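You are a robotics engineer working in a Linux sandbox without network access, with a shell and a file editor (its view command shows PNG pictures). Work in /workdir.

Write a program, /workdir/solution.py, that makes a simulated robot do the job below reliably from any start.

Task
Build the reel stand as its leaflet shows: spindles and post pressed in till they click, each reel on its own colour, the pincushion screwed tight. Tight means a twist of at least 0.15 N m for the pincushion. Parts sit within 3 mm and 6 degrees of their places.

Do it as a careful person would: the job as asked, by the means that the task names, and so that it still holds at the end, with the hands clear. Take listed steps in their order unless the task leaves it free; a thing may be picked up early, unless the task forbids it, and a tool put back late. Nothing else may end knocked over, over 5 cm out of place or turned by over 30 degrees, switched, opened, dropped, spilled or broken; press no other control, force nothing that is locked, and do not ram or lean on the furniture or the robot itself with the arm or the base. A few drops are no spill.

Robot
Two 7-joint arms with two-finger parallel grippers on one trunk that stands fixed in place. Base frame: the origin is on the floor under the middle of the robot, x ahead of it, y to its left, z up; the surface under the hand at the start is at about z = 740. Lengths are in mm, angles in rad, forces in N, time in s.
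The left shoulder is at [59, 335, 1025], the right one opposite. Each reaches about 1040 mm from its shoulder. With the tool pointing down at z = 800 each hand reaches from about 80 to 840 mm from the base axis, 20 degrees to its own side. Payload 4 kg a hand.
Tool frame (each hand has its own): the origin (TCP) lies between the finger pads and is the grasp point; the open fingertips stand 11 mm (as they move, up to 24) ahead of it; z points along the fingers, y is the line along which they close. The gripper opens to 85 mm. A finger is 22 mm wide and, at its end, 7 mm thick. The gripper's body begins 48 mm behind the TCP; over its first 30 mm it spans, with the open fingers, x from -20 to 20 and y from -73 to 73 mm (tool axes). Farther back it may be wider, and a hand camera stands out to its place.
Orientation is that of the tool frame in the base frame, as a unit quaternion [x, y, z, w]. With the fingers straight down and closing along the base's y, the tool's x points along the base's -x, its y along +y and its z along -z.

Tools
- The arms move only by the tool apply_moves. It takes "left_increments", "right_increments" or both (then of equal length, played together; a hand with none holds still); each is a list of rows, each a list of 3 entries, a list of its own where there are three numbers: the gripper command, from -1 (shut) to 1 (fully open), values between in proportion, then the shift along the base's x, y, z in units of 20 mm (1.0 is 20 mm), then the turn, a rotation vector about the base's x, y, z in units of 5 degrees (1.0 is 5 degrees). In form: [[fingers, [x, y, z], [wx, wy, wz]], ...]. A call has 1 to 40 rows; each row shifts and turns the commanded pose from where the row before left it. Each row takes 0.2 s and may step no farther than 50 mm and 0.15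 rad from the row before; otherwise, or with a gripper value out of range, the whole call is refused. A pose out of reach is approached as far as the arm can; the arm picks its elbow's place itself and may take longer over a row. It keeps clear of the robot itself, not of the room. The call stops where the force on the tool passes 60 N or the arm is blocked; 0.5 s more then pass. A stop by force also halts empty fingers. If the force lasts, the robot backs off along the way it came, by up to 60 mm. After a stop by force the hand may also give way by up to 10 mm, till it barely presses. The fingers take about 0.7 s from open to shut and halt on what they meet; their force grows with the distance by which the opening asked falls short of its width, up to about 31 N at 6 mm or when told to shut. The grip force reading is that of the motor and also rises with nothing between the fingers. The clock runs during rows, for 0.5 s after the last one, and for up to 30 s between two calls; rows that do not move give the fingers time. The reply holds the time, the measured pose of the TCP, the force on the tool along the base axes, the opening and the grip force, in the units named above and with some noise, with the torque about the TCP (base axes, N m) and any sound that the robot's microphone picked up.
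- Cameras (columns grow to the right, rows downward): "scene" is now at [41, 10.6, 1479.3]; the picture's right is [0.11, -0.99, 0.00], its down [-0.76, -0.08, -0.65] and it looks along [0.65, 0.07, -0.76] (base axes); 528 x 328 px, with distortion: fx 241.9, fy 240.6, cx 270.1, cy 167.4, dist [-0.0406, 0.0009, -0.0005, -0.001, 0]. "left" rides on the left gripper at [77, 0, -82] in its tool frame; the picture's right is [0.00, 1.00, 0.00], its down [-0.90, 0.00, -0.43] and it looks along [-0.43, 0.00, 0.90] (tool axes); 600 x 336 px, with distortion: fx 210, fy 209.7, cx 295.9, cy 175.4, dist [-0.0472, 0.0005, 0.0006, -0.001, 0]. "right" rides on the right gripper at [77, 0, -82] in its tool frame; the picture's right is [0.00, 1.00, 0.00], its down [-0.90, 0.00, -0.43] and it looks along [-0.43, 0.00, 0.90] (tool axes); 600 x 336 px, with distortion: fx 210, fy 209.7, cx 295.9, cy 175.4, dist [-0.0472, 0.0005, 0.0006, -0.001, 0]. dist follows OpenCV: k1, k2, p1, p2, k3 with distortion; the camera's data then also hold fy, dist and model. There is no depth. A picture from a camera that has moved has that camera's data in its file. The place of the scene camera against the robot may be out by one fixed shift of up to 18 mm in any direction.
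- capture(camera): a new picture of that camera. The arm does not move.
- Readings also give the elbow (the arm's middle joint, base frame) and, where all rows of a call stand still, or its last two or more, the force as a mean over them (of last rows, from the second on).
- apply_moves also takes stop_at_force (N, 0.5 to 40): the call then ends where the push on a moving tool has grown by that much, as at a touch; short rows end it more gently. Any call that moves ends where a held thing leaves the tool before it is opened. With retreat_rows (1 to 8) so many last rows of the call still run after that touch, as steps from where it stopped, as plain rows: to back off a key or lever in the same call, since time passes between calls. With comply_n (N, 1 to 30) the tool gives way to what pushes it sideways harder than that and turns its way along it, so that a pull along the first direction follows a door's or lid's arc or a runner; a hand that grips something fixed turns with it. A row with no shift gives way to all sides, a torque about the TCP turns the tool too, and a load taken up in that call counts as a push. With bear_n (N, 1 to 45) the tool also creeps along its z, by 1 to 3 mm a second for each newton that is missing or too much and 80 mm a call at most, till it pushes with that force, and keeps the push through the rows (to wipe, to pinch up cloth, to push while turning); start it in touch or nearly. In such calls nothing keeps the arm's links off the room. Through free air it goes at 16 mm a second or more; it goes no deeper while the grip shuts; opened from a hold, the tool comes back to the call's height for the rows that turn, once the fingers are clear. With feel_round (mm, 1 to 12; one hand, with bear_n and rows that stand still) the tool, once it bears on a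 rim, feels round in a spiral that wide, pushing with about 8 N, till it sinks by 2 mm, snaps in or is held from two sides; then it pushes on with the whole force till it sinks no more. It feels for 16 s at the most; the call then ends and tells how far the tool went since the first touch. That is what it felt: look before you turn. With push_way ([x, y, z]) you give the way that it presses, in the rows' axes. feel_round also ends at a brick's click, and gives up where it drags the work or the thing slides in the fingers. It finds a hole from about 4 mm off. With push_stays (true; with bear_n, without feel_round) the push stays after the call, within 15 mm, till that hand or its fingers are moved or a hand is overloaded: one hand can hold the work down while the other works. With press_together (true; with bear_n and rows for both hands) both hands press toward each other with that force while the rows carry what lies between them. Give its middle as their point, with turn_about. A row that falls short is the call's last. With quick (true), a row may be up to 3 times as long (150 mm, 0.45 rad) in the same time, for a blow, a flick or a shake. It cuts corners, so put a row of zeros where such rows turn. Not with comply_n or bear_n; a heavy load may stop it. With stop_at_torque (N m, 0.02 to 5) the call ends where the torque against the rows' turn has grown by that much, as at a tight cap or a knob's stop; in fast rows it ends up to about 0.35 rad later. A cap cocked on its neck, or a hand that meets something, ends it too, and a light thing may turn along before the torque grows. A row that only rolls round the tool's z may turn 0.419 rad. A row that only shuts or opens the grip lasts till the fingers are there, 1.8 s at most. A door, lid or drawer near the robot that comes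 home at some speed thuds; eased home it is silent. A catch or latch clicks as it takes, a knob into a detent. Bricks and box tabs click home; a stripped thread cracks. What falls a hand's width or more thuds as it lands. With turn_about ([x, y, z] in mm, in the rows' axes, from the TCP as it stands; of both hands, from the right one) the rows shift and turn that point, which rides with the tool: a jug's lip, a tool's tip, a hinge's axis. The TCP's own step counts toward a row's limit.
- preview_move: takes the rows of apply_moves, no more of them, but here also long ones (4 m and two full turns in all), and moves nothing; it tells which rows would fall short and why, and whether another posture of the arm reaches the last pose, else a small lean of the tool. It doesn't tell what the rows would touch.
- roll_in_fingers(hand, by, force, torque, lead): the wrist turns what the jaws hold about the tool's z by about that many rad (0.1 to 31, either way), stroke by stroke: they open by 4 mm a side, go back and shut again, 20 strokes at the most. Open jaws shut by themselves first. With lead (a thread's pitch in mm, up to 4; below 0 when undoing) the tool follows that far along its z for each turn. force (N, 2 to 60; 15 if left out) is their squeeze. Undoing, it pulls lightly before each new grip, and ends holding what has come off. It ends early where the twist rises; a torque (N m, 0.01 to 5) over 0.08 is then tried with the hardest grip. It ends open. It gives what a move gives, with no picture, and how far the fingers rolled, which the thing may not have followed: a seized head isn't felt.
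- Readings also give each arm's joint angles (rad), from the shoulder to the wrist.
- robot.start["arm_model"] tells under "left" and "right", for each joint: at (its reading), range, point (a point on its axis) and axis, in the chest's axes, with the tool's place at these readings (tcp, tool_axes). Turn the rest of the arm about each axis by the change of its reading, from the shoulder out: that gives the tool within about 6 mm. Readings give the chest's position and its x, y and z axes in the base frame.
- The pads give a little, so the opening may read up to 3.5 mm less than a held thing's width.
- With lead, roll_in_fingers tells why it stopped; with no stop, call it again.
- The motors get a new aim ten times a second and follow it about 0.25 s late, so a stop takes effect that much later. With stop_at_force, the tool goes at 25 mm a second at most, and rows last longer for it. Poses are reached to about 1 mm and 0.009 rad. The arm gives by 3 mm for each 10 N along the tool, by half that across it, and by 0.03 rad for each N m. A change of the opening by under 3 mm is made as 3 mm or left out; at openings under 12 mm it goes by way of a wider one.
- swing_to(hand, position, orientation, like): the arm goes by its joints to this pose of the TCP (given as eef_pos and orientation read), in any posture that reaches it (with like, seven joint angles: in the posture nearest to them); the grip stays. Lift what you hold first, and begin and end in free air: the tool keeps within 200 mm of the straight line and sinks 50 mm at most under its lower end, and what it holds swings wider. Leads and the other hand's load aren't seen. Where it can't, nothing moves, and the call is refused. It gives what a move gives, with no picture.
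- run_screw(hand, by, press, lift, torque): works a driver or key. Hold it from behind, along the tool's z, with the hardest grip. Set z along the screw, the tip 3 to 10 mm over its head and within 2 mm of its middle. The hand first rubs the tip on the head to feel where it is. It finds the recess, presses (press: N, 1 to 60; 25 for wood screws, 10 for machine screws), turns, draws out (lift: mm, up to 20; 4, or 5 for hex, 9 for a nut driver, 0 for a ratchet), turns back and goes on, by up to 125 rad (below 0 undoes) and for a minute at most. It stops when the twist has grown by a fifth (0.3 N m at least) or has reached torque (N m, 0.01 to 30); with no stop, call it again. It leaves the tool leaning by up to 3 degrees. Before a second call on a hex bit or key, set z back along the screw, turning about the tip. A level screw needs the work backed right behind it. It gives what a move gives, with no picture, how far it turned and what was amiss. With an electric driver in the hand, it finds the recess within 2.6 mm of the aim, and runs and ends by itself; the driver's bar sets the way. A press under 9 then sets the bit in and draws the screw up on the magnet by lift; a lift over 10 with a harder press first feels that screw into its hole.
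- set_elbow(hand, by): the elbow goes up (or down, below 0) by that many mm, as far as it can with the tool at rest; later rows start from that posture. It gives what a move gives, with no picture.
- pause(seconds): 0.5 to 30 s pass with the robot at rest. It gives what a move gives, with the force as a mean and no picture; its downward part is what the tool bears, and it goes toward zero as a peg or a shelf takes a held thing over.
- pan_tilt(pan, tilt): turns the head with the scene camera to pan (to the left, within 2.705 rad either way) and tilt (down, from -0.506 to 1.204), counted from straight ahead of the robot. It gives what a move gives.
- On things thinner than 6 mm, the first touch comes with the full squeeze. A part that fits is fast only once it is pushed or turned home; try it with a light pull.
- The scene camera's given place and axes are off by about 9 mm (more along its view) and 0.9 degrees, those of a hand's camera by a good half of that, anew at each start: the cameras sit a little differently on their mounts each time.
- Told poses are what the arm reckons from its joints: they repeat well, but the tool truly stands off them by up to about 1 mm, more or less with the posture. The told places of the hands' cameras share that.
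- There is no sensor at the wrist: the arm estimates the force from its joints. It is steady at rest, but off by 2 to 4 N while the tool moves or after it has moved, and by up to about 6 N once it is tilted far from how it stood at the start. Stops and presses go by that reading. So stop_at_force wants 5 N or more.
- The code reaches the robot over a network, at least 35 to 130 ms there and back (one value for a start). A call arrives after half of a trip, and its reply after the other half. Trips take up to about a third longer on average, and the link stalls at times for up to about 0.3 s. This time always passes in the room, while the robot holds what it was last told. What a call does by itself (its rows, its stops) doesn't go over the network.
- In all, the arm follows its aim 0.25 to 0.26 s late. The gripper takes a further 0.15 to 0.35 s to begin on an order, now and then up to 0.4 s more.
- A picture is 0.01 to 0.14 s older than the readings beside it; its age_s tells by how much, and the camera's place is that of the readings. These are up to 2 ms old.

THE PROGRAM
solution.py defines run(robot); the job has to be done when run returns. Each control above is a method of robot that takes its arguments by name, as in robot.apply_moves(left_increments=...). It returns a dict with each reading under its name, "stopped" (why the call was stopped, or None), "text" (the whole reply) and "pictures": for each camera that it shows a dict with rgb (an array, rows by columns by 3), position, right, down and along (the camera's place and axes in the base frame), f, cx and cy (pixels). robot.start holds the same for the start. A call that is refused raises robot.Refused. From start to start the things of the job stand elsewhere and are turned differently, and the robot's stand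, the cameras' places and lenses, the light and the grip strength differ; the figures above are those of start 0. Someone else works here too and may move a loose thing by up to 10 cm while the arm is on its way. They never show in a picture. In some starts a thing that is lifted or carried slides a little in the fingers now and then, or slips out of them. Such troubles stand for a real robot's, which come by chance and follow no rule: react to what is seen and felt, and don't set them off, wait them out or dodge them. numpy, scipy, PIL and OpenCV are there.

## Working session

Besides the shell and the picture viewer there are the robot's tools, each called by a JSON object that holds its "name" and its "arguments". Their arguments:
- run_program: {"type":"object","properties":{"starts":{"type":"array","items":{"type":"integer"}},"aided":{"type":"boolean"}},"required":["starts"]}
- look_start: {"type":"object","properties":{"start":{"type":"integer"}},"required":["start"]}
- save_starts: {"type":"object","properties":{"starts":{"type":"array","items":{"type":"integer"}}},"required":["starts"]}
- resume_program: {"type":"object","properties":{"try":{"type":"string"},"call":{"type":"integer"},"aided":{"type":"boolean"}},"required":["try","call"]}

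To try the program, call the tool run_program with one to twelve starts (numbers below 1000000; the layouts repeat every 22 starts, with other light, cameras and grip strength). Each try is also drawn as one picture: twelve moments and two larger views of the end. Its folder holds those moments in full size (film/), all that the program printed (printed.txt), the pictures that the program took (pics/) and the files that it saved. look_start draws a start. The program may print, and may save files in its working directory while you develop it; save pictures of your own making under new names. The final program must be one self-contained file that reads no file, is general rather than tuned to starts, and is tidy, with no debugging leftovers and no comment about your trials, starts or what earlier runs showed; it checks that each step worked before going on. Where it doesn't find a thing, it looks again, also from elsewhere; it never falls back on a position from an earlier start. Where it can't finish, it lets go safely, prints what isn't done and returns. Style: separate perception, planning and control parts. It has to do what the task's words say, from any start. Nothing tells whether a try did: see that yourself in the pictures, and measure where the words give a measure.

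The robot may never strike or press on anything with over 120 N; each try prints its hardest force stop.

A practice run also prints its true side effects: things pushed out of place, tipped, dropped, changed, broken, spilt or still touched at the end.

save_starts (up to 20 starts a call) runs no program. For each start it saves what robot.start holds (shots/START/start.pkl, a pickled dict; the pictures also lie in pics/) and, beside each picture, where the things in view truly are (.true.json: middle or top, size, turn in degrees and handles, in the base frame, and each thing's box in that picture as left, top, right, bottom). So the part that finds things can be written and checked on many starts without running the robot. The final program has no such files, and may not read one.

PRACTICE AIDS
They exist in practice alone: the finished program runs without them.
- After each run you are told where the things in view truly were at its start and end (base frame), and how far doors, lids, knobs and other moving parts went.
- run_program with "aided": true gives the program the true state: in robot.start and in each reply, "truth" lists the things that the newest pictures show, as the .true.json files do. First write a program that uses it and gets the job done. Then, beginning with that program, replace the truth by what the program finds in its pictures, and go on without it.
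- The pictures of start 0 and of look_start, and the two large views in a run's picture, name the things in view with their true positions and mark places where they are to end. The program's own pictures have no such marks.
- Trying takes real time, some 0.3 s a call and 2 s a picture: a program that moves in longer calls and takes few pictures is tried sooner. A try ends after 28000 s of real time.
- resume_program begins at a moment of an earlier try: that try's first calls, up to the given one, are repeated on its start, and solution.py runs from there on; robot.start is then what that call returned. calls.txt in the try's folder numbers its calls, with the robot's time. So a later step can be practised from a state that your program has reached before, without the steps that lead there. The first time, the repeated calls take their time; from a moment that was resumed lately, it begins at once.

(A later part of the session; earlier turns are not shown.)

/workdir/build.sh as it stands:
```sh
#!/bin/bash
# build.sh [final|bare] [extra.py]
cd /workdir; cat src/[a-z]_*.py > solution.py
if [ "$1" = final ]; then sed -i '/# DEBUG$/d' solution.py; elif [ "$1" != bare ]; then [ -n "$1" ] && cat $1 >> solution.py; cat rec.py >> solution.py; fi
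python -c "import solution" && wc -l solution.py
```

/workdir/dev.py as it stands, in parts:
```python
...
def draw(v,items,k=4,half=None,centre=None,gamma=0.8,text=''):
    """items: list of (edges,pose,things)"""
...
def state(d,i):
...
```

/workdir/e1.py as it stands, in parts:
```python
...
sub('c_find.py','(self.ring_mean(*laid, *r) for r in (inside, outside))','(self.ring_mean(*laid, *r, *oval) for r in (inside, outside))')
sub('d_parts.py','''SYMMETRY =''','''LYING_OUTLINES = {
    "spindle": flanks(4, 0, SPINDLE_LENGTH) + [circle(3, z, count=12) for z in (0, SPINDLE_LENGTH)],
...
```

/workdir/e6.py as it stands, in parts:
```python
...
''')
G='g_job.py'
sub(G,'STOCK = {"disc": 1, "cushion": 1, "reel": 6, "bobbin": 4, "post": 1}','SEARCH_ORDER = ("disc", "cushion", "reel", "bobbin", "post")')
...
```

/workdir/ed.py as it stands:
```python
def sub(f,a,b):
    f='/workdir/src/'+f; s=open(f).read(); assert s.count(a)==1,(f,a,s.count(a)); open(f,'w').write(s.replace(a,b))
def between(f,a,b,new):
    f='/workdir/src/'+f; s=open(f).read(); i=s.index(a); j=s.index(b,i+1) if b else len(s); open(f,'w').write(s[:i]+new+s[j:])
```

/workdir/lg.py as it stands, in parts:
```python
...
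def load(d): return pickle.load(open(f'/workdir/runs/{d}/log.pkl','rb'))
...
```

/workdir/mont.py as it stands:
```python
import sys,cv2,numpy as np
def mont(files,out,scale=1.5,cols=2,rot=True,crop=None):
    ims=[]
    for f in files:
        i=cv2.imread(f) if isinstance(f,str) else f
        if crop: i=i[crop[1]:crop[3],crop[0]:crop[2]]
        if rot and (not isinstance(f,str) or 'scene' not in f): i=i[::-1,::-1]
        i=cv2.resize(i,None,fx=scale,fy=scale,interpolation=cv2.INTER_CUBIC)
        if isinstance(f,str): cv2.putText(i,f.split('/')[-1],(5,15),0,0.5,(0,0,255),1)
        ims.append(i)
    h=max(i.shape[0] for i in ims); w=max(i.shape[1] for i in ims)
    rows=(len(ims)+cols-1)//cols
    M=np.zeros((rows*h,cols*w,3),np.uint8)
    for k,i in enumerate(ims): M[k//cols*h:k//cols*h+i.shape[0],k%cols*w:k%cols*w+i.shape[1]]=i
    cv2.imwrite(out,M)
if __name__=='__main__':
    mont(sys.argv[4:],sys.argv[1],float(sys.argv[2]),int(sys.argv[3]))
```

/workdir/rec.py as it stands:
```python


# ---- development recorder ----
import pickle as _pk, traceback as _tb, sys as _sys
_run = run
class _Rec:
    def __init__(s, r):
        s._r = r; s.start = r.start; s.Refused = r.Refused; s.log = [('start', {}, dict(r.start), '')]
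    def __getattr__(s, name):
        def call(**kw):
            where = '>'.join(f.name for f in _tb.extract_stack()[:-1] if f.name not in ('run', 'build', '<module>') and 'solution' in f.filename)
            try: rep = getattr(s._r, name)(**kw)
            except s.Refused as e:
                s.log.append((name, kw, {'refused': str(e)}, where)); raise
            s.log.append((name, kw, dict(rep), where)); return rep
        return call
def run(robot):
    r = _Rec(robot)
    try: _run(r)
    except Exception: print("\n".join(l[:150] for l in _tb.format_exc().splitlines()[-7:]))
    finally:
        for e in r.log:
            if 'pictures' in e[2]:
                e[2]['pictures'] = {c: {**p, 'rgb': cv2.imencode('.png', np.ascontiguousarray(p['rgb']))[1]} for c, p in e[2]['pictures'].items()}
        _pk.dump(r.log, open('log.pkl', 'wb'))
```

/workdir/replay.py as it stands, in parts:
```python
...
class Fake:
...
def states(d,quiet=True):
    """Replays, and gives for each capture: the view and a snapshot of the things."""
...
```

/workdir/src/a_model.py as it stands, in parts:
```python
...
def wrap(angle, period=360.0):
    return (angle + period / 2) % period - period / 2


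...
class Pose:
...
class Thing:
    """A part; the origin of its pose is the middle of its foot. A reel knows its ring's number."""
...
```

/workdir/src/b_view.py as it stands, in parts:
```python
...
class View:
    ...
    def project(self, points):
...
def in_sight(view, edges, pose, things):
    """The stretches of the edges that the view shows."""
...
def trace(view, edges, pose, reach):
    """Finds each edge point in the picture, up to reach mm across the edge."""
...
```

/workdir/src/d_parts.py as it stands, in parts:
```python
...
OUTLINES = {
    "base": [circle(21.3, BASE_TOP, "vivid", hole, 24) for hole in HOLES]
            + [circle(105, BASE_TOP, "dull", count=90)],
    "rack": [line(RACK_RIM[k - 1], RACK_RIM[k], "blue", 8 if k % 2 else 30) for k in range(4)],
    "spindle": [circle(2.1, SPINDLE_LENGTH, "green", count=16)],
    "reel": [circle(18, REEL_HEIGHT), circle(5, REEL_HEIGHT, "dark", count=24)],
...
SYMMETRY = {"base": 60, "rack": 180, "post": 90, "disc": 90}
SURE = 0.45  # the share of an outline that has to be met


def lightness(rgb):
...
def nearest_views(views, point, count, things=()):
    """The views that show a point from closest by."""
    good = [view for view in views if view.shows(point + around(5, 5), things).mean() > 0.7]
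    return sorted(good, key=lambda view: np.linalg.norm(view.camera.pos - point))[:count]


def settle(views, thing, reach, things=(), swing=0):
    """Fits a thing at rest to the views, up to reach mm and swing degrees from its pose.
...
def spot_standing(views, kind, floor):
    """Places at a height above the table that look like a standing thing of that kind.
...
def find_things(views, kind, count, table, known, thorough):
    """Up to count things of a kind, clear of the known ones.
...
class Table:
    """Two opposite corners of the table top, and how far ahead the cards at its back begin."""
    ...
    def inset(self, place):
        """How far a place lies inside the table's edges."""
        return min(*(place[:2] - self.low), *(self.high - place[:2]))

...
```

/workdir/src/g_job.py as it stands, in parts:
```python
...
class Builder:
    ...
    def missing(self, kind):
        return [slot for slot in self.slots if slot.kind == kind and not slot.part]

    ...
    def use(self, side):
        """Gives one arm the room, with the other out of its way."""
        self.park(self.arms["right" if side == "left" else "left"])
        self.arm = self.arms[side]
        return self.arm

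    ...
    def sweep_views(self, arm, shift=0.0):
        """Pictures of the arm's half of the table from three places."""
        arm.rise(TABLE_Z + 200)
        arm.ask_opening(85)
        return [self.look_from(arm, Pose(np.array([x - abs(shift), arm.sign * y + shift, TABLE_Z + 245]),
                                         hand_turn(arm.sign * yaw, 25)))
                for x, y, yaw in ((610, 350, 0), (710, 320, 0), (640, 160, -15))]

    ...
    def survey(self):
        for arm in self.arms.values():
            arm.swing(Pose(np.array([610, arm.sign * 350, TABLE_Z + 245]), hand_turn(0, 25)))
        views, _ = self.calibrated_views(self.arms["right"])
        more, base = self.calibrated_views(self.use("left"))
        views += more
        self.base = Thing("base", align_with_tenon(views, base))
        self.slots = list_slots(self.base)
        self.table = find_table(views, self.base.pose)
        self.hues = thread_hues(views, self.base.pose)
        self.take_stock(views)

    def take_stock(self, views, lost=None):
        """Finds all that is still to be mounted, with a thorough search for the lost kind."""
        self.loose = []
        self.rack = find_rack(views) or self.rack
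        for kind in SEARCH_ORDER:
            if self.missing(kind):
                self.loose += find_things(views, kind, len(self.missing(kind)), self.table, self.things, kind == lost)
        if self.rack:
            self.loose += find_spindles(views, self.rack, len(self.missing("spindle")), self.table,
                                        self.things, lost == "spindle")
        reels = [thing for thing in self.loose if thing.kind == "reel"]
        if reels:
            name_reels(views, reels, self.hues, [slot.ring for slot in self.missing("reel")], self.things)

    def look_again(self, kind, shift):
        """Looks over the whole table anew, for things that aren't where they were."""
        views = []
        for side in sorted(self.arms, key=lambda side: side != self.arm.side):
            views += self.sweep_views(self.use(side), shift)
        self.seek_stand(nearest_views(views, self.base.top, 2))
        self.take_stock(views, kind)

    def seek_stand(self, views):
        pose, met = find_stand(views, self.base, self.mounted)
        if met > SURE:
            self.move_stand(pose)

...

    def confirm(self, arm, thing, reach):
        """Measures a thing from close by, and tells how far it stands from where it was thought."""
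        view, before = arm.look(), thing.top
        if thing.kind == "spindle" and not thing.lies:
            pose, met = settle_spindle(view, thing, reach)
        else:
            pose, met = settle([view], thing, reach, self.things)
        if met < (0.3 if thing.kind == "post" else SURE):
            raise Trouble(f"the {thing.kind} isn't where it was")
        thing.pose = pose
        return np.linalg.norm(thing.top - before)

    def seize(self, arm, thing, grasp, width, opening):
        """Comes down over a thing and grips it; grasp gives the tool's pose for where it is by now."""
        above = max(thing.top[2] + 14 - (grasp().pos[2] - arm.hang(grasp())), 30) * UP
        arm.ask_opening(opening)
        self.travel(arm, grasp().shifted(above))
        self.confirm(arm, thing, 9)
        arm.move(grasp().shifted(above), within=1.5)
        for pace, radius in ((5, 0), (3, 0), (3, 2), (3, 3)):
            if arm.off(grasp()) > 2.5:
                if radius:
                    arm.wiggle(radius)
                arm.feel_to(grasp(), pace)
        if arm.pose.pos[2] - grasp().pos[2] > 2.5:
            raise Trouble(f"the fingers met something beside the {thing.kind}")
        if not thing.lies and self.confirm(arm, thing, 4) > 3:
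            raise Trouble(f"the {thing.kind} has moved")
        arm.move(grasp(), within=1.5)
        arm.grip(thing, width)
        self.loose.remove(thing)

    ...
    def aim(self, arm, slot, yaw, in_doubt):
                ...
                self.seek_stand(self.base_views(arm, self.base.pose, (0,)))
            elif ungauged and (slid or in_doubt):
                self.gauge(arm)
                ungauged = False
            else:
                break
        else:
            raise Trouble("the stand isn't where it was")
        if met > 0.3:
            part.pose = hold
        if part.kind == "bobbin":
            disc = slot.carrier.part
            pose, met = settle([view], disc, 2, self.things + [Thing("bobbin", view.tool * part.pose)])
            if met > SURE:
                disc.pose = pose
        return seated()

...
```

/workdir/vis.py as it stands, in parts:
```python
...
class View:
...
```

```bash
cd /workdir && cat > t42.py <<'E'
from dev import *
d='042_start2205'
ims=[]
for i in (371,374,398,420,446):
    s=state(d,i); c=[t for t in s.loose if t.kind=='cushion'][0]
    p,m=settle([s.v],c,4,s.things)
    print(i,c.pose.pos,p.pos,m)
    e=in_sight(s.v,OUTLINES['cushion'],p,[Thing('cushion',p)]+[t for t in s.things if t is not c])
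    pts,pix,ac,st=trace(s.v,e,p,0)
    print(len(pts),st.round(1)); print(((s.v.project(p(pts))-pix)*ac).sum(1).round(1))
    ims.append(draw(s.v,[(OUTLINES['cushion'],p,[Thing('cushion',p)])],k=3,half=66,text=f'{i} {m:.2f}'))
mont(ims[:3],'v/a.png',1,3,rot=False)
E
python t42.py
```

```text
371 [ 774.5 -325.5  740. ] [ 774.3 -326.3  740. ] 1.0
36 [1. 1. 1. 1. 1. 1. 1. 1. 1. 1. 1. 1. 1. 1. 1. 1. 1. 1. 1. 1. 1. 1. 1. 1. 1. 1. 1. 1. 1. 1. 1. 1. 1. 1. 1. 1.]
[0.4 0.4 0.5 0.5 0.4 0.4 0.4 0.5 0.5 0.5 0.4 0.4 0.4 0.5 0.6 0.4 0.6 0.5 0.5 0.6 0.6 0.6 0.5 0.5 0.6 0.4 0.4 0.4 0.4 0.5 0.5 0.5 0.5 0.5 0.5 0.4]
374 [ 774.3 -326.3  740. ] [ 773.7 -326.1  740. ] 0.4444444477558136
36 [1. 1. 1. 1. 1. 1. 1. 1. 1. 1. 0. 0. 0. 0. 0. 0. 0. 0. 0. 0. 0. 0. 0. 0. 0. 0. 0. 0. 1. 1. 1. 1. 1. 1. 1. 1.]
[-0.2 -0.1 -0.3 -0.2 -0.1  0.   0.3  0.5  0.5  1.1  1.2  1.2  1.2  1.2  1.2  1.2  1.2  1.2  1.2  1.2  1.2  1.2  1.2  1.2  1.2  1.2  1.2  1.2  1.1  0.8  0.8  0.5  0.3  0.3 -0.1 -0.2]
398 [ 774.7 -326.1  740. ] [ 773.9 -326.5  740. ] 0.4166666567325592
35 [1. 1. 1. 1. 1. 1. 1. 1. 1. 1. 1. 1. 0. 1. 0. 0. 1. 1. 0. 0. 0. 0. 0. 0. 0. 0. 0. 0. 0. 1. 1. 1. 1. 1. 1.]
[-0.1  0.  -0.2 -0.2 -0.1 -0.1 -0.1  0.1  0.3  0.7  0.7  0.7  1.2  1.2  1.2  1.2  1.2  1.1  1.2  1.2  1.2  1.2  1.2  1.2  1.2  1.2  1.2  1.2  1.2  1.1  1.   0.8  0.8  0.4  0.1]
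420 [ 774.5 -326.2  740. ] [ 773.5 -326.3  740. ] 0.4285714328289032
35 [1. 1. 1. 1. 1. 1. 1. 1. 1. 1. 1. 0. 0. 0. 0. 0. 1. 0. 0. 0. 0. 0. 0. 0. 0. 0. 0. 0. 0. 1. 1. 1. 1. 1. 1.]
[-0.2 -0.1 -0.2 -0.1 -0.2 -0.1  0.1  0.3  0.5  0.7  1.1  1.2  1.2  1.2  1.2  1.2  1.2  1.2  1.2  1.2  1.2  1.2  1.2  1.2  1.2  1.2  1.2  1.2  1.2  1.   0.9  0.6  0.4  0.3 -0.2]
446 [ 774.6 -326.   740. ] [ 774.5 -325.3  740. ] 0.5588235259056091
34 [1. 0. 0. 0. 0. 0. 0. 0. 0. 0. 0. 0. 0. 0. 1. 0. 1. 1. 1. 1. 1. 1. 1. 1. 1. 1. 1. 1. 1. 1. 1. 1. 1. 1.]
[ 0.8  1.2  1.2  1.2  1.2  1.2  1.2  1.2  1.2  1.2  1.2  1.2  1.2  1.2  1.   1.2  0.4  0.4  0.   0.2  0.   0.1  0.3 -0.1 -0.   0.4 -0.5 -0.5 -0.2 -0.   0.4  0.5  0.6  0.5]
```

View /workdir/v/a.png

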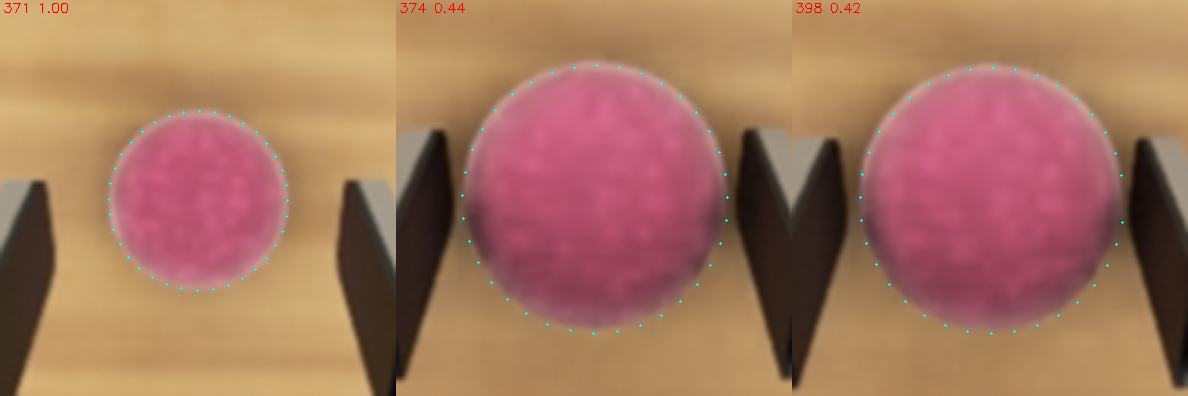

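```bash
cd /workdir && cat > t43.py <<'E'
"""Replays runs and stores the share met of each check."""
import sys,io,contextlib,pickle,os,inspect
import numpy as np
import replay as rp
mod0=rp.module
for d in sys.argv[1:]:
    rec=[]
    def module(d):
        m=mod0(d)
        def spy(name):
            f=getattr(m,name)
            def g(*a,**k):
                r=f(*a,**k); fr=sys._getframe(1)
                if 'self' in fr.f_locals and hasattr(fr.f_locals['self'],'slots'):
                    b=fr.f_locals['self']
                    kind=a[1] if isinstance(a[1],str) else a[1].kind
                    reach=a[2] if name in('settle','settle_spindle') else 0
                    rec.append((b.robot.i,fr.f_code.co_name,name,kind,reach,r[1]))
                return r
            setattr(m,name,g)
        for n in ('settle','settle_spindle','fit_stand','fit_held'): spy(n)
        return m
    rp.module=module
    f=f'runs/{d}/states.pkl'
    if os.path.exists(f): os.remove(f)
    rp.states(d); pickle.dump(rec,open(f'runs/{d}/mets.pkl','wb')); print(d,len(rec),flush=True)
E
ls runs | grep -E '^0(39|40|42)_' | grep -v start549 | sort -r > /tmp/l.txt; (nohup python t43.py $(awk 'NR%2==0' /tmp/l.txt) > o1.txt 2>&1 &) ; python t43.py $(awk 'NR%2==1' /tmp/l.txt) > o2.txt 2>&1; sleep 60; cat o1.txt o2.txt | grep -c start
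```

```text
Still running in the background as job /tmp/bash_jobs.1000/97884b927149 (pid 2242).
```

```bash
cd /workdir && cat o1.txt o2.txt | head -8; cat o1.txt o2.txt | grep -c start; pgrep -f t43; cat > t44.py <<'E'
import pickle,glob,numpy as np,collections
T=collections.defaultdict(list)
for f in glob.glob('runs/*/mets.pkl'):
    d=f.split('/')[1]
    for i,w,n,k,r,m in pickle.load(open(f,'rb')): T[w,n,k,r].append((round(m,2),d[4:].replace('start',''),i))
for k,v in sorted(T.items()):
    v.sort(); print(k,len(v),'med',v[len(v)//2][0],' '.join(f'{m}({d}:{i})' for m,d,i in v[:7]))
E
python t44.py
```

```text
replayed only 683 687
042_start2210 118
replayed only 670 673
042_start2208 118
replayed only 686 690
042_start2206 120
replayed only 802 806
042_start2204 126
28
('aim', 'fit_held', 'bobbin', 0) 108 med 0.7 0.38(2208:338) 0.43(2208:321) 0.45(2204:469) 0.49(246:348) 0.52(246:330) 0.53(2208:357) 0.53(751:419)
('aim', 'fit_held', 'cushion', 0) 27 med 0.92 0.84(37:375) 0.84(448:382) 0.85(2201:431) 0.86(2205:453) 0.87(2210:388) 0.88(2204:507) 0.88(852:406)
('aim', 'fit_held', 'disc', 0) 27 med 0.78 0.67(33:283) 0.71(2207:275) 0.71(2211:288) 0.72(2210:290) 0.72(35:288) 0.74(2204:411) 0.75(2203:283)
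('aim', 'fit_held', 'post', 0) 27 med 0.91 0.82(39:251) 0.87(33:265) 0.88(1054:267) 0.88(2201:322) 0.89(2209:257) 0.89(448:267) 0.89(953:258)
('aim', 'fit_held', 'reel', 0) 162 med 0.82 0.49(41:156) 0.53(2206:210) 0.54(751:245) 0.58(2201:178) 0.58(246:171) 0.58(43:204) 0.58(953:145)
('aim', 'fit_held', 'spindle', 0) 165 med 0.82 0.62(37:92) 0.65(2207:76) 0.65(37:132) 0.66(2205:92) 0.66(751:159) 0.67(2203:56) 0.67(2203:133)
('aim', 'settle', 'disc', 2) 108 med 0.79 0.58(35:347) 0.61(448:343) 0.62(2201:413) 0.65(2210:349) 0.68(2201:358) 0.68(852:389) 0.69(1054:340)
('confirm', 'settle', 'bobbin', 4) 108 med 0.83 0.58(2201:370) 0.61(2201:390) 0.62(2209:293) 0.64(852:383) 0.65(2208:314) 0.66(2204:424) 0.67(852:344)
('confirm', 'settle', 'bobbin', 9) 111 med 0.91 0.03(39:336) 0.03(41:370) 0.04(347:338) 0.75(2209:290) 0.78(852:341) 0.79(852:361) 0.81(650:353)
('confirm', 'settle', 'cushion', 4) 30 med 0.74 0.42(2205:398) 0.43(2205:420) 0.44(2205:374) 0.47(2206:385) 0.5(1054:371) 0.56(2205:446) 0.56(35:378)
('confirm', 'settle', 'cushion', 9) 31 med 1.0 0.02(33:367) 1.0(1054:368) 1.0(1256:377) 1.0(2200:367) 1.0(2201:422) 1.0(2202:386) 1.0(2203:369)
('confirm', 'settle', 'disc', 4) 27 med 0.93 0.59(2206:284) 0.83(35:282) 0.86(43:306) 0.88(1054:278) 0.88(2200:274) 0.88(650:280) 0.89(347:267)
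('confirm', 'settle', 'disc', 9) 27 med 0.99 0.83(2206:282) 0.9(35:279) 0.92(650:277) 0.93(448:276) 0.95(2207:266) 0.97(43:303) 0.98(2201:332)
('confirm', 'settle', 'post', 4) 27 med 0.75 0.66(2204:381) 0.66(2209:251) 0.67(43:278) 0.68(41:270) 0.69(2200:255) 0.69(2203:258) 0.69(953:251)
('confirm', 'settle', 'post', 9) 27 med 0.57 0.45(852:286) 0.47(2201:312) 0.5(2205:258) 0.5(35:259) 0.5(650:258) 0.52(2202:263) 0.52(448:258)
('confirm', 'settle', 'reel', 4) 164 med 0.65 0.43(2204:277) 0.46(2205:142) 0.47(2204:301) 0.47(751:222) 0.49(2202:151) 0.49(2204:322) 0.49(246:184)
('confirm', 'settle', 'reel', 9) 167 med 0.81 0.05(852:147) 0.07(43:215) 0.19(2201:147) 0.52(2204:274) 0.53(2204:298) 0.54(2206:146) 0.54(751:254)
('confirm', 'settle', 'spindle', 9) 4 med 0.85 0.61(2204:163) 0.79(2204:145) 0.85(751:103) 0.98(751:124)
('confirm', 'settle_spindle', 'spindle', 4) 164 med 0.75 0.62(1054:125) 0.62(2203:108) 0.62(2204:110) 0.62(2204:192) 0.62(2205:103) 0.62(2205:120) 0.62(2206:128)
('confirm', 'settle_spindle', 'spindle', 9) 164 med 1.0 0.56(751:203) 0.62(2208:122) 0.62(246:123) 0.62(41:28) 0.62(41:128) 0.62(751:28) 0.62(751:67)
('sits', 'settle', 'bobbin', 3) 108 med 0.82 0.66(2207:306) 0.67(37:304) 0.69(2200:307) 0.69(246:372) 0.7(2207:366) 0.72(751:425) 0.73(2201:364)
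('sits', 'settle', 'cushion', 3) 27 med 1.0 0.97(852:415) 1.0(1054:386) 1.0(1256:395) 1.0(2200:385) 1.0(2201:440) 1.0(2202:402) 1.0(2203:386)
('sits', 'settle', 'disc', 3) 27 med 0.83 0.79(33:289) 0.8(2205:294) 0.8(2209:286) 0.8(448:294) 0.8(650:294) 0.81(2201:347) 0.81(2206:299)
('sits', 'settle', 'post', 3) 32 med 0.84 0.79(2204:393) 0.8(2201:329) 0.8(650:274) 0.81(2202:281) 0.81(2204:399) 0.81(2208:267) 0.81(246:282)
('sits', 'settle', 'reel', 3) 162 med 0.98 0.79(246:178) 0.81(2207:156) 0.83(2205:177) 0.83(39:185) 0.83(852:205) 0.85(2204:271) 0.85(2211:199)
('sits', 'settle', 'spindle', 3) 162 med 1.0 0.75(2205:62) 0.88(2200:42) 0.88(33:103) 0.88(43:119) 0.94(2203:121) 0.94(2205:115) 0.94(2207:47)
('track_stand', 'fit_stand', 'base', 0) 1034 med 0.85 0.6(650:176) 0.65(2202:122) 0.66(41:156) 0.66(852:180) 0.68(33:153) 0.68(39:107) 0.68(751:177)
```

```bash
cd /workdir && cat src/c_find.py | sed -n 1,75p; cat > t45.py <<'E'
"""Post and other candidates in each stock taking."""
import sys,io,contextlib,numpy as np,pickle
import replay as rp
from lg import load
np.set_printoptions(suppress=True,precision=0,linewidth=170)
for d in sys.argv[1:]:
    m=rp.module(d); fake=rp.Fake(load(d)); b=m.Builder(fake); m.DBG=[]
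    b.survey()
    out=[]
    for kind in m.SEARCH_ORDER:
        got=[(s,mt) for t,s,mt in m.DBG if t in b.loose and t.kind==kind]
        rest=[(round(s,2),round(mt,2)) for t,s,mt in m.DBG if t not in b.loose and t.kind==kind and mt>0.3]
        out.append(f"{kind[0]}{len(got)} {min([g[0] for g in got],default=0):.2f}/{min([g[1] for g in got],default=0):.2f}"+(str([tuple(map(float,r)) for r in rest]) if rest else ''))
    print(d[4:],' | '.join(out),flush=True)
E
ls runs | grep -E '^0(39|40|42)_' > /tmp/l.txt; (timeout 560 python t45.py $(awk 'NR%2==0' /tmp/l.txt) > o1.txt 2>&1 &) ; timeout 560 python t45.py $(awk 'NR%2==1' /tmp/l.txt) > o2.txt 2>&1; sleep 15; cat o1.txt o2.txt
```

```text
# ======================================================================================
# Perception: the base and the cameras' mounts
# ======================================================================================

RING = [circle(21.3, BASE_TOP, "vivid", count=32)]


class Chart:
    """A level grid over the table on which views are laid out and compared."""

    def __init__(self, step):
        self.step = step
        self.xs, self.ys = np.arange(440, 900, step), np.arange(-640, 640, step)

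    def lay(self, view, height, image):
        """An image as it falls on a level above the table, and where it is valid."""
        pixels = view.project(plane(self.xs, self.ys, TABLE_Z + height))
        return view.sample(pixels, image), view.sample(pixels, view.free)

    def ring_mean(self, values, valid, inner, outer, stretch=0, yaw=0):
        """The mean over a ring round each cell, and the share of the ring that is valid.

        The ring may be stretched to an oval, both ways along yaw.
        """
        offsets = around(np.ceil((outer + stretch) / self.step)) * self.step
        along, across, _ = abs(turn(-yaw).apply(offsets)).T
        radius = np.hypot(np.maximum(along - stretch, 0), across).reshape(round(len(offsets) ** 0.5), -1)
        kernel = ((radius >= inner) & (radius <= outer)).astype(np.float32)
        share, total = (cv2.filter2D(a, -1, kernel / kernel.sum(), borderType=cv2.BORDER_CONSTANT)
                        for a in (valid, values * valid))
        return total / np.maximum(share, 0.05), share

    def standing_out(self, views, height, measure, inside, outside, cap, *oval):
        """By how much a measure of colour is higher in one ring than in another, over all views."""
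        total = weight = 0
        for view in views:
            laid = self.lay(view, height, measure(view.rgb))
            (first, share), (second, rest) = (self.ring_mean(*laid, *r, *oval) for r in (inside, outside))
            away = np.hypot(self.xs[:, None] - view.camera.pos[0], self.ys - view.camera.pos[1])
            trust = (share > 0.75) * (rest > 0.4) / (1 + (away / 250) ** 4)
            total, weight = total + trust * np.clip(first - second, -cap, cap) / cap, weight + trust
        return total / (weight + 0.05)

    def peaks(self, score, least, apart):
        """Places and scores of the highest cells, the best first; of a flat top, its middle."""
        score, found, cells = score.copy(), [], plane(self.xs, self.ys, TABLE_Z)
        while (top := score.max()) > least and len(found) < 24:
            away = np.linalg.norm(cells - cells[score == top][0], axis=-1)
            flat = (away < min(apart, 20)) & (score >= 0.95 * top)
            found.append((cells[flat].mean(0), float(top)))
            score[away < apart] = -np.inf
        return found

    def pattern(self, score, points, yaws, least):
        """The pose at which a set of points collects the highest mean score, or None."""
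        pose = None
        for yaw in yaws:
            steps = (turn(yaw).apply(points)[:, :2] / self.step).round().astype(int)
            mean = np.mean([np.roll(score, -step, (0, 1)) for step in steps], 0)
            for place, least in self.peaks(mean, least, np.inf):
                pose = upright(place, yaw)
        return pose


def vividness(rgb):
    return np.ptp(rgb, axis=-1)


def spot_base(views):
    """A rough pose of the base by its six vivid rings, or None."""
    chart = Chart(3.0)
    rings = chart.standing_out(views, BASE_TOP, vividness, (8, 18), (24, 29), 0.2)
    return chart.pattern(rings, HOLES, range(0, 60, 3), 0.42)


start34 d1 0.86/0.98 | c1 0.77/1.00 | r6 0.98/0.88[(0.71, 0.33), (0.7, 0.45), (0.66, 0.34), (0.62, 0.39), (0.58, 0.43)] | b4 0.91/0.96 | p1 0.82/0.73[(0.52, 0.49), (0.52, 0.38)]
start36 d1 0.76/0.93 | c1 0.82/1.00 | r6 0.98/0.76[(0.71, 0.33)] | b4 0.97/0.90 | p1 0.99/0.65[(0.71, 0.33), (0.46, 0.4)]
start38 d1 0.74/0.87 | c1 0.66/0.90 | r6 0.98/0.72[(0.69, 0.35), (0.65, 0.38), (0.58, 0.39), (0.53, 0.36), (0.51, 0.31)] | b4 0.92/0.92 | p1 0.91/0.67[(0.49, 0.37), (0.43, 0.41)]
start40 d1 0.79/0.93 | c1 0.79/1.00 | r6 0.98/0.93 | b4 0.98/0.99 | p1 0.75/0.68[(0.51, 0.33), (0.5, 0.34)]
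start42 d1 0.74/0.95 | c1 0.76/0.96 | r6 0.98/0.70[(0.6, 0.32)] | b4 0.98/0.94 | p1 0.96/0.67[(0.52, 0.36), (0.46, 0.4)]
start44 d1 0.80/0.85 | c1 0.85/1.00 | r6 0.98/0.78[(0.9, 0.35), (0.82, 0.37), (0.79, 0.35), (0.64, 0.36)] | b4 0.70/0.83 | p1 0.99/0.63[(0.51, 0.45)]
start1155 d1 0.81/0.87 | c1 0.85/1.00 | r6 0.97/0.83[(0.72, 0.36)] | b4 0.98/0.89 | p1 0.99/0.75[(0.7, 0.36), (0.5, 0.39), (0.48, 0.32)]
Traceback (most recent call last):
  File "/workdir/t45.py", line 7, in <module>
    m=rp.module(d); fake=rp.Fake(load(d)); b=m.Builder(fake); m.DBG=[]
                                 ~~~~^^^
  File "/workdir/lg.py", line 4, in load
    def load(d): return pickle.load(open(f'/workdir/runs/{d}/log.pkl','rb'))
                                    ~~~~^^^^^^^^^^^^^^^^^^^^^^^^^^^^^^^^^^^
FileNotFoundError: [Errno 2] No such file or directory: '/workdir/runs/040_start145/log.pkl'
start33 d1 0.81/0.93 | c1 0.90/1.00 | r6 0.87/0.79 | b4 0.95/0.77 | p1 0.99/0.72[(0.67, 0.32), (0.55, 0.36), (0.52, 0.43)]
start35 d1 0.76/0.91 | c1 0.83/1.00 | r6 0.98/0.81[(0.77, 0.4)] | b4 0.98/0.83 | p1 0.68/0.59[(0.54, 0.3), (0.49, 0.33)]
start37 d1 0.78/0.95 | c1 0.75/0.81 | r6 0.97/0.76[(0.67, 0.32), (0.57, 0.31)] | b4 0.98/0.94 | p1 0.86/0.70
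start39 d1 0.65/0.75 | c1 0.82/1.00 | r6 0.98/0.71[(0.67, 0.3)] | b4 0.92/0.95 | p1 0.92/0.70[(0.6, 0.31), (0.54, 0.46), (0.45, 0.3), (0.45, 0.3)]
start41 d1 0.61/0.90 | c1 0.80/0.82 | r6 0.97/0.83[(0.82, 0.4), (0.77, 0.49), (0.56, 0.37), (0.54, 0.38)] | b4 0.98/0.79 | p1 0.71/0.74[(0.51, 0.48), (0.5, 0.38)]
start43 d1 0.72/0.92 | c1 0.83/1.00 | r6 0.98/0.78[(0.72, 0.39), (0.69, 0.39), (0.65, 0.37), (0.62, 0.35)] | b4 0.92/0.91 | p1 0.72/0.67[(0.66, 0.3), (0.62, 0.6), (0.53, 0.48), (0.52, 0.35), (0.49, 0.34), (0.45, 0.38)]
start1054 d1 0.70/0.92 | c1 0.72/0.96 | r6 0.98/0.66 | b4 0.90/0.96 | p1 0.99/0.71
start1256 d1 0.69/0.92 | c1 0.82/1.00 | r6 0.98/0.89[(0.58, 0.37), (0.52, 0.36)] | b4 0.84/0.74 | p1 0.65/0.75[(0.5, 0.35), (0.49, 0.39)]
start246 d1 0.80/0.86 | c1 0.78/1.00 | r6 0.97/0.79[(0.78, 0.37), (0.72, 0.42), (0.6, 0.44), (0.55, 0.34), (0.54, 0.35)] | b4 0.92/0.91 | p1 0.82/0.59
start448 d1 0.79/0.87 | c1 0.79/1.00 | r6 0.98/0.82[(0.74, 0.36), (0.67, 0.47)] | b4 0.98/0.86 | p1 0.85/0.65[(0.49, 0.31), (0.43, 0.31), (0.43, 0.42)]
start650 d1 0.80/0.96 | c1 0.76/1.00 | r6 0.98/0.82[(0.65, 0.36), (0.54, 0.54)] | b4 0.88/0.94 | p1 0.86/0.69[(0.53, 0.37)]
start852 d1 0.73/0.95 | c1 0.67/0.95 | r6 0.98/0.83[(0.66, 0.42), (0.63, 0.39), (0.61, 0.36)] | b4 0.87/0.93 | p1 0.94/0.72[(0.42, 0.34)]
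start2200 d1 0.71/0.93 | c1 0.83/1.00 | r6 0.97/0.90[(0.81, 0.32), (0.62, 0.38)] | b4 0.69/0.91 | p1 0.96/0.75[(0.52, 0.3), (0.5, 0.46), (0.42, 0.44)]
start2202 d1 0.74/0.91 | c1 0.86/1.00 | r6 0.98/0.72[(0.6, 0.37), (0.6, 0.41), (0.54, 0.5)] | b4 0.83/0.66 | p1 0.72/0.61[(0.63, 0.6), (0.5, 0.33)]
start2204 d1 0.73/0.93 | c1 0.76/0.88 | r6 0.98/0.80[(0.64, 0.48), (0.6, 0.43), (0.54, 0.44), (0.49, 0.4)] | b4 0.93/0.83 | p1 0.78/0.65[(0.65, 0.36), (0.44, 0.4)]
start2206 d1 0.85/0.95 | c1 0.91/1.00 | r6 0.97/0.82 | b4 0.82/0.85 | p1 0.99/0.65[(0.69, 0.33), (0.48, 0.37), (0.44, 0.31)]
start2208 d1 0.72/0.92 | c1 0.80/1.00 | r6 0.98/0.80[(0.65, 0.34)] | b4 0.98/0.88 | p1 0.83/0.63[(0.66, 0.35), (0.45, 0.31)]
start2210 d1 0.79/0.91 | c1 0.81/0.98 | r6 0.97/0.79[(0.82, 0.32), (0.58, 0.33)] | b4 0.98/0.86 | p1 0.79/0.54[(0.46, 0.3), (0.43, 0.38)]
```

```bash
cd /workdir && for r in runs/0{39,40,42}_*; do [ -f $r/log.pkl ] || echo "no log: $r"; done; du -sh runs; cat > t46.py <<'E'
import sys,pickle,numpy as np
import replay as rp
from lg import load
# stores the survey's views and things for quick trials
for d in sys.argv[1:]:
    m=rp.module(d); fake=rp.Fake(load(d)); b=m.Builder(fake); keep={}
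    ts=m.Builder.take_stock
    def spy(self,views,lost=None): keep['v']=views; return ts(self,views,lost)
    m.Builder.take_stock=spy
    b.survey(); P=lambda p:(p.pos.copy(),p.rot.as_quat())
    idx=[i for i in range(1,fake.i+1) if fake.log[i][0]=='capture']
    pickle.dump(dict(views=[(fake.log[i][1]['camera'],fake.log[i][2]['pictures'][fake.log[i][1]['camera']],P(v.tool),v.opening) for i,v in zip(idx,keep['v'])],
        mount={s:a.mount for s,a in b.arms.items()},things=[(t.kind,P(t.pose),t.ring) for t in b.things],table=(b.table.low,b.table.high,b.table.back)),open(f'sv/{d}.pkl','wb'))
E
mkdir -p sv; for r in runs/0{39,40,42}_*; do [ -f $r/log.pkl ] && basename $r; done > /tmp/l.txt;  (timeout 570 python t46.py $(awk 'NR%2==0' /tmp/l.txt) > o1.txt 2>&1 &) ; timeout 570 python t46.py $(awk 'NR%2==1' /tmp/l.txt) > o2.txt 2>&1; sleep 5; cat o1.txt o2.txt; ls sv | wc -l
cat > x10.py <<'E'

Builder.build=Builder.survey
E
./build.sh x10.py
```

```text
no log: runs/040_start145
2.9G	runs
35
2084 solution.py
```

{"name": "run_program", "arguments": {"starts": [145]}}

```text
start 145: the program ran to its end; ended at 54 s after 26 calls; force stops 0; side effects: none; picture: runs/043_start145/film.png
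truly, at the start (base frame, mm): reel stand base middle [701.0, 84.0, 758.0], turned -89.0 degrees; red cotton reel middle [587.0, 291.0, 763.0], turned -6.0 degrees; orange cotton reel middle [582.0, -89.0, 763.0], turned -25.0 degrees; yellow cotton reel middle [734.0, 307.0, 763.0], turned -62.0 degrees; green cotton reel middle [709.0, 231.0, 763.0], turned -176.0 degrees; blue cotton reel middle [666.0, 291.0, 763.0], turned -110.0 degrees; purple cotton reel middle [803.0, 241.0, 763.0], turned -113.0 degrees; bobbin disc middle [606.0, -228.0, 752.0], turned -69.0 degrees; bobbin middle [678.0, -106.0, 746.0], turned -44.0 degrees; bobbin middle [576.0, -325.0, 746.0], turned -164.0 degrees; bobbin middle [692.0, -54.0, 746.0], turned 94.0 degrees; bobbin middle [766.0, -186.0, 746.0], turned -154.0 degrees; spindle middle [557.0, 444.0, 783.0], turned -97.0 degrees; spindle middle [597.0, 439.0, 783.0], turned -97.0 degrees; spindle middle [636.0, 434.0, 783.0], turned -97.0 degrees; spindle middle [676.0, 430.0, 783.0], turned -97.0 degrees
truly, at the end (base frame, mm): reel stand base middle [701.0, 84.0, 758.0], turned -89.0 degrees; red cotton reel middle [587.0, 291.0, 763.0], turned -6.0 degrees; orange cotton reel middle [582.0, -89.0, 763.0], turned -25.0 degrees; yellow cotton reel middle [734.0, 307.0, 763.0], turned -62.0 degrees; green cotton reel middle [709.0, 231.0, 763.0], turned -176.0 degrees; blue cotton reel middle [666.0, 291.0, 763.0], turned -110.0 degrees; purple cotton reel middle [803.0, 241.0, 763.0], turned -113.0 degrees; bobbin disc middle [606.0, -228.0, 752.0], turned -69.0 degrees; bobbin middle [678.0, -106.0, 746.0], turned -44.0 degrees; bobbin middle [576.0, -325.0, 746.0], turned -164.0 degrees; bobbin middle [692.0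, -54.0, 746.0], turned 94.0 degrees; bobbin middle [766.0, -186.0, 746.0], turned -154.0 degrees; spindle middle [557.0, 444.0, 783.0], turned -97.0 degrees; spindle middle [597.0, 439.0, 783.0], turned -97.0 degrees; spindle middle [636.0, 434.0, 783.0], turned -97.0 degrees; spindle middle [676.0, 430.0, 783.0], turned -97.0 degrees
```

```bash
cd /workdir && ./build.sh && python t46.py 043_start145 && cat > sv.py <<'E'
from dev import *
def survey(d):
    s=pickle.load(open(f'/workdir/sv/{d}.pkl','rb')); P=lambda p:Pose(p[0].copy(),Rotation.from_quat(p[1]))
    views=[View({**p,'rgb':cv2.imdecode(p['rgb'],1)},P(t),o,s['mount'][c]) for c,p,t,o in s['views']]
    return views,[Thing(k,P(p),r) for k,p,r in s['things']],Table(*s['table'])
E
cat > t47.py <<'E'
import sv,dev
from sv import *
ims=[]
for d in sys.argv[1:]:
    views,things,table=survey(d); known=[t for t in things if t.kind not in('post','spindle')]
    dev.DBG=[]; r=dev.find_things(views,'post',1,table,known,False)
    print(d,[t.pose.pos for t in r],table)
    for t,s,m in sorted(dev.DBG,key=lambda x:-x[1]*x[2])[:2]:
        print('  ',t.pose.pos,round(s,2),round(m,2),table.inset(t.middle))
        for v in nearest_views(views,t.top,3,known)[:2]: ims.append(draw(v,[(OUTLINES['post'],t.pose,known+[t])],k=2,half=75,text=f'{d[9:]} {s:.2f} {m:.2f}'))
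    print('  spots',[(t.pose.pos[:2].round().tolist(),round(s,2)) for t,s,_,_ in spot_standing(views,'post',0)][:8])
mont(ims,'v/a.png',1,4,rot=False)
E
python t47.py 043_start145 042_start2202 039_start43
```

```text
2082 solution.py
043_start145 [array([799.3, -77.9, 740. ])] Table(low=array([ 518., -388.]), high=array([866., 491.]), back=np.float64(857.0))
   [799.3 -77.9 740. ] 0.65 0.59 66.70238777284726
   [597.8 412.1 740. ] 0.59 0.26 78.92529890899607
  spots [([799.0, -76.0], 0.65), ([556.0, 418.0], 0.62), ([560.0, -364.0], 0.61), ([592.0, 408.0], 0.59), ([557.0, 360.0], 0.55), ([625.0, 403.0], 0.54), ([876.0, -483.0], 0.53), ([709.0, 399.0], 0.52)]
042_start2202 [array([ 799.7, -217.3,  740. ])] Table(low=array([ 518., -487.]), high=array([875., 389.]), back=np.float64(845.0))
   [ 799.7 -217.3  740. ] 0.72 0.61 75.29515547151311
   [ 878.5 -506.3  740. ] 0.63 0.6 -19.30005849656635
  spots [([797.0, -216.0], 0.72), ([556.0, -405.0], 0.65), ([878.0, -510.0], 0.63), ([824.0, 353.0], 0.59), ([558.0, 357.0], 0.57), ([784.0, -112.0], 0.56), ([566.0, 247.0], 0.54), ([873.0, 372.0], 0.54)]
039_start43 [array([ 812.1, -221.4,  740. ])] Table(low=array([ 518., -487.]), high=array([878., 386.]), back=np.float64(857.0))
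   [ 812.1 -221.4  740. ] 0.71 0.67 65.86294264826563
   [ 881.1 -501.8  740. ] 0.61 0.61 -14.788270725812765
  spots [([811.0, -221.0], 0.71), ([674.0, -423.0], 0.66), ([878.0, -502.0], 0.61), ([879.0, 370.0], 0.61), ([556.0, 334.0], 0.6), ([556.0, -320.0], 0.58), ([559.0, -397.0], 0.57), ([578.0, 379.0], 0.56)]
```

View /workdir/v/a.png

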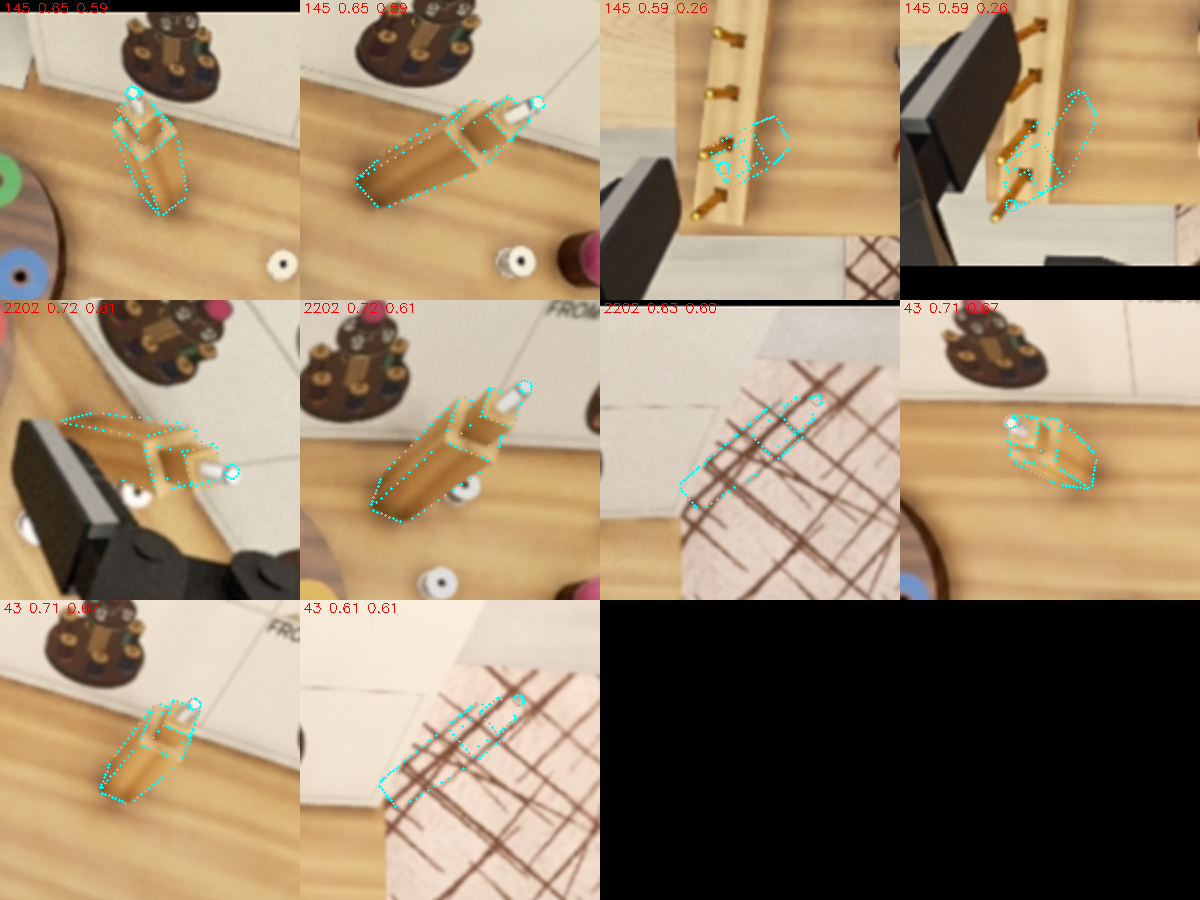

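```bash
cd /workdir && cat > t48.py <<'E'
from sv import *
for d in sys.argv[1:]:
    views,things,table=survey(d); known=[t for t in things if t.kind not in('post','spindle')]
    post=[t for t in things if t.kind=='post'][0]
    t,s,_,_=min(spot_standing(views,'post',0),key=lambda x:np.linalg.norm(x[0].pose.pos-post.pose.pos))
    out=[]
    for n,reach in ((3,4),(3,7.5),(4,7.5)):
        p,m=settle(nearest_views(views,t.top,n,known),t,reach,known,45); out.append(f'{m:.2f} {(p.pos-t.pose.pos)[:2].round(1)} {wrap(p.yaw,90):.0f}')
    print(d[9:],round(s,2),' | '.join(out),flush=True)
E
ls sv | sed 's/.pkl//' > /tmp/l.txt;  (timeout 570 python t48.py $(awk 'NR%2==0' /tmp/l.txt) > o1.txt 2>&1 &) ; timeout 570 python t48.py $(awk 'NR%2==1' /tmp/l.txt) > o2.txt 2>&1; sleep 8; cat o1.txt o2.txt | sort -k3 | head -16
```

```text
2210 0.79 0.51 [ 1.1 -0.6] 2 | 0.51 [ 1.2 -1.1] 2 | 0.57 [ 1.3 -1.2] 1
145 0.65 0.59 [ 0.5 -1.5] -35 | 0.59 [ 0.5 -1.5] -35 | 0.54 [ 0.9 -1.6] -35
35 0.68 0.59 [ 1.3 -1. ] -35 | 0.59 [ 1.3 -1. ] -35 | 0.57 [ 1.3 -1.2] -35
246 0.82 0.59 [ 3.7 -0.2] -4 | 0.59 [ 3.7 -0.2] -4 | 0.67 [ 3.5 -0.4] -5
2202 0.72 0.61 [ 2.7 -1.3] -20 | 0.61 [ 2.7 -1.3] -20 | 0.67 [ 2.6 -1.3] -20
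2208 0.83 0.63 [ 2.5 -1.8] -25 | 0.63 [ 2.5 -1.8] -25 | 0.67 [ 2.6 -1.9] -25
44 0.99 0.63 [-0.2 -0.5] 2 | 0.63 [-0.2 -0.5] 2 | 0.70 [-0.   0.1] 1
448 0.85 0.65 [ 1.2 -1.3] -26 | 0.65 [ 1.2 -1.3] -26 | 0.63 [ 1.4 -1.4] -25
2201 0.63 0.65 [ 2.2 -0.5] -36 | 0.66 [ 2.2 -0.5] -36 | 0.67 [ 2.2 -0.5] -36
2204 0.77 0.65 [ 2.7 -0.3] -5 | 0.65 [ 2.7 -0.3] -5 | 0.67 [ 2.5 -0.3] -3
2206 0.99 0.65 [0.2 0.4] 25 | 0.65 [0.2 0.4] 25 | 0.68 [0.4 0.1] 26
36 0.99 0.65 [0.2 1.1] 10 | 0.64 [0.2 1.1] 10 | 0.68 [0.  1.2] 11
2211 0.99 0.66 [-0.2  1. ] 18 | 0.63 [-0.  -0.1] 17 | 0.67 [-0.2  0. ] 17
43 0.71 0.67 [ 1.1 -0.4] -8 | 0.67 [ 1.1 -0.4] -8 | 0.62 [ 0.9 -0.5] -6
42 0.96 0.67 [-0.  -0.2] 3 | 0.67 [-0.  -0.2] 3 | 0.70 [ 0.  -0.4] 3
38 0.91 0.67 [-0.5  0.1] 9 | 0.67 [-0.5  0.1] 9 | 0.68 [-0.4 -0.2] 9
```

```bash
cd /workdir && cat > /tmp/e.py <<'E'
from ed import *
sub('g_job.py','''        self.take_stock(views)

    def take_stock(self, views, lost=None):
        """Finds all that is still to be mounted, with a thorough search for the lost kind."""
''','''        if not self.take_stock(views):
            self.look_again(None, 30)

    def take_stock(self, views, lost=None):
        """Finds what is still to be mounted, with a thorough search for the lost kind; tells if that is all."""
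''')
sub('g_job.py','''self.missing("reel")], self.things)

''','''self.missing("reel")], self.things)
        return len(self.loose) + len(self.mounted) == len(self.slots)

''')
between('g_job.py','    def look_again(','    def seek_stand(','''    def look_again(self, kind, shift):
        """Looks over the whole table anew, and from other places too if something isn't found."""
        views = []
        for aside in (shift, 45 - abs(shift)):
            for side in sorted(self.arms, key=lambda side: side != self.arm.side):
                views += self.sweep_views(self.use(side), aside)
            self.seek_stand(nearest_views(views, self.base.top, 2))
            if self.take_stock(views, kind):
                break

''')
sub('d_parts.py','''SURE = 0.45  # the share of an outline that has to be met
''','''SURE = 0.45  # the share of an outline that has to be met
FAIR = 0.3  # the same where the outline is faint, or so close that its edges are soft
''')
sub('g_job.py','def confirm(self, arm, thing, reach):','def confirm(self, arm, thing, reach, least):')
sub('g_job.py','''        if met < (0.3 if thing.kind == "post" else SURE):
''','''        if met < least:
''')
sub('g_job.py','self.confirm(arm, thing, 9)','self.confirm(arm, thing, 9, FAIR if thing.kind == "post" else SURE)')
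sub('g_job.py','self.confirm(arm, thing, 4) > 3','self.confirm(arm, thing, 4, FAIR) > 3')
sub('g_job.py','if met > 0.3:','if met > FAIR:')
E
python /tmp/e.py && ./build.sh && cat build.sh && cat rec.py
```

```text
2087 solution.py
#!/bin/bash
# build.sh [final|bare] [extra.py]
cd /workdir; cat src/[a-z]_*.py > solution.py
if [ "$1" = final ]; then sed -i '/# DEBUG$/d' solution.py; elif [ "$1" != bare ]; then [ -n "$1" ] && cat $1 >> solution.py; cat rec.py >> solution.py; fi
python -c "import solution" && wc -l solution.py


# ---- development recorder ----
import pickle as _pk, traceback as _tb, sys as _sys
_run = run
class _Rec:
    def __init__(s, r):
        s._r = r; s.start = r.start; s.Refused = r.Refused; s.log = [('start', {}, dict(r.start), '')]
    def __getattr__(s, name):
        def call(**kw):
            where = '>'.join(f.name for f in _tb.extract_stack()[:-1] if f.name not in ('run', 'build', '<module>') and 'solution' in f.filename)
            try: rep = getattr(s._r, name)(**kw)
            except s.Refused as e:
                s.log.append((name, kw, {'refused': str(e)}, where)); raise
            s.log.append((name, kw, dict(rep), where)); return rep
        return call
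def run(robot):
    r = _Rec(robot)
    try: _run(r)
    except Exception: print("\n".join(l[:150] for l in _tb.format_exc().splitlines()[-7:]))
    finally:
        for e in r.log:
            if 'pictures' in e[2]:
                e[2]['pictures'] = {c: {**p, 'rgb': cv2.imencode('.png', np.ascontiguousarray(p['rgb']))[1]} for c, p in e[2]['pictures'].items()}
        _pk.dump(r.log, open('log.pkl', 'wb'))
```

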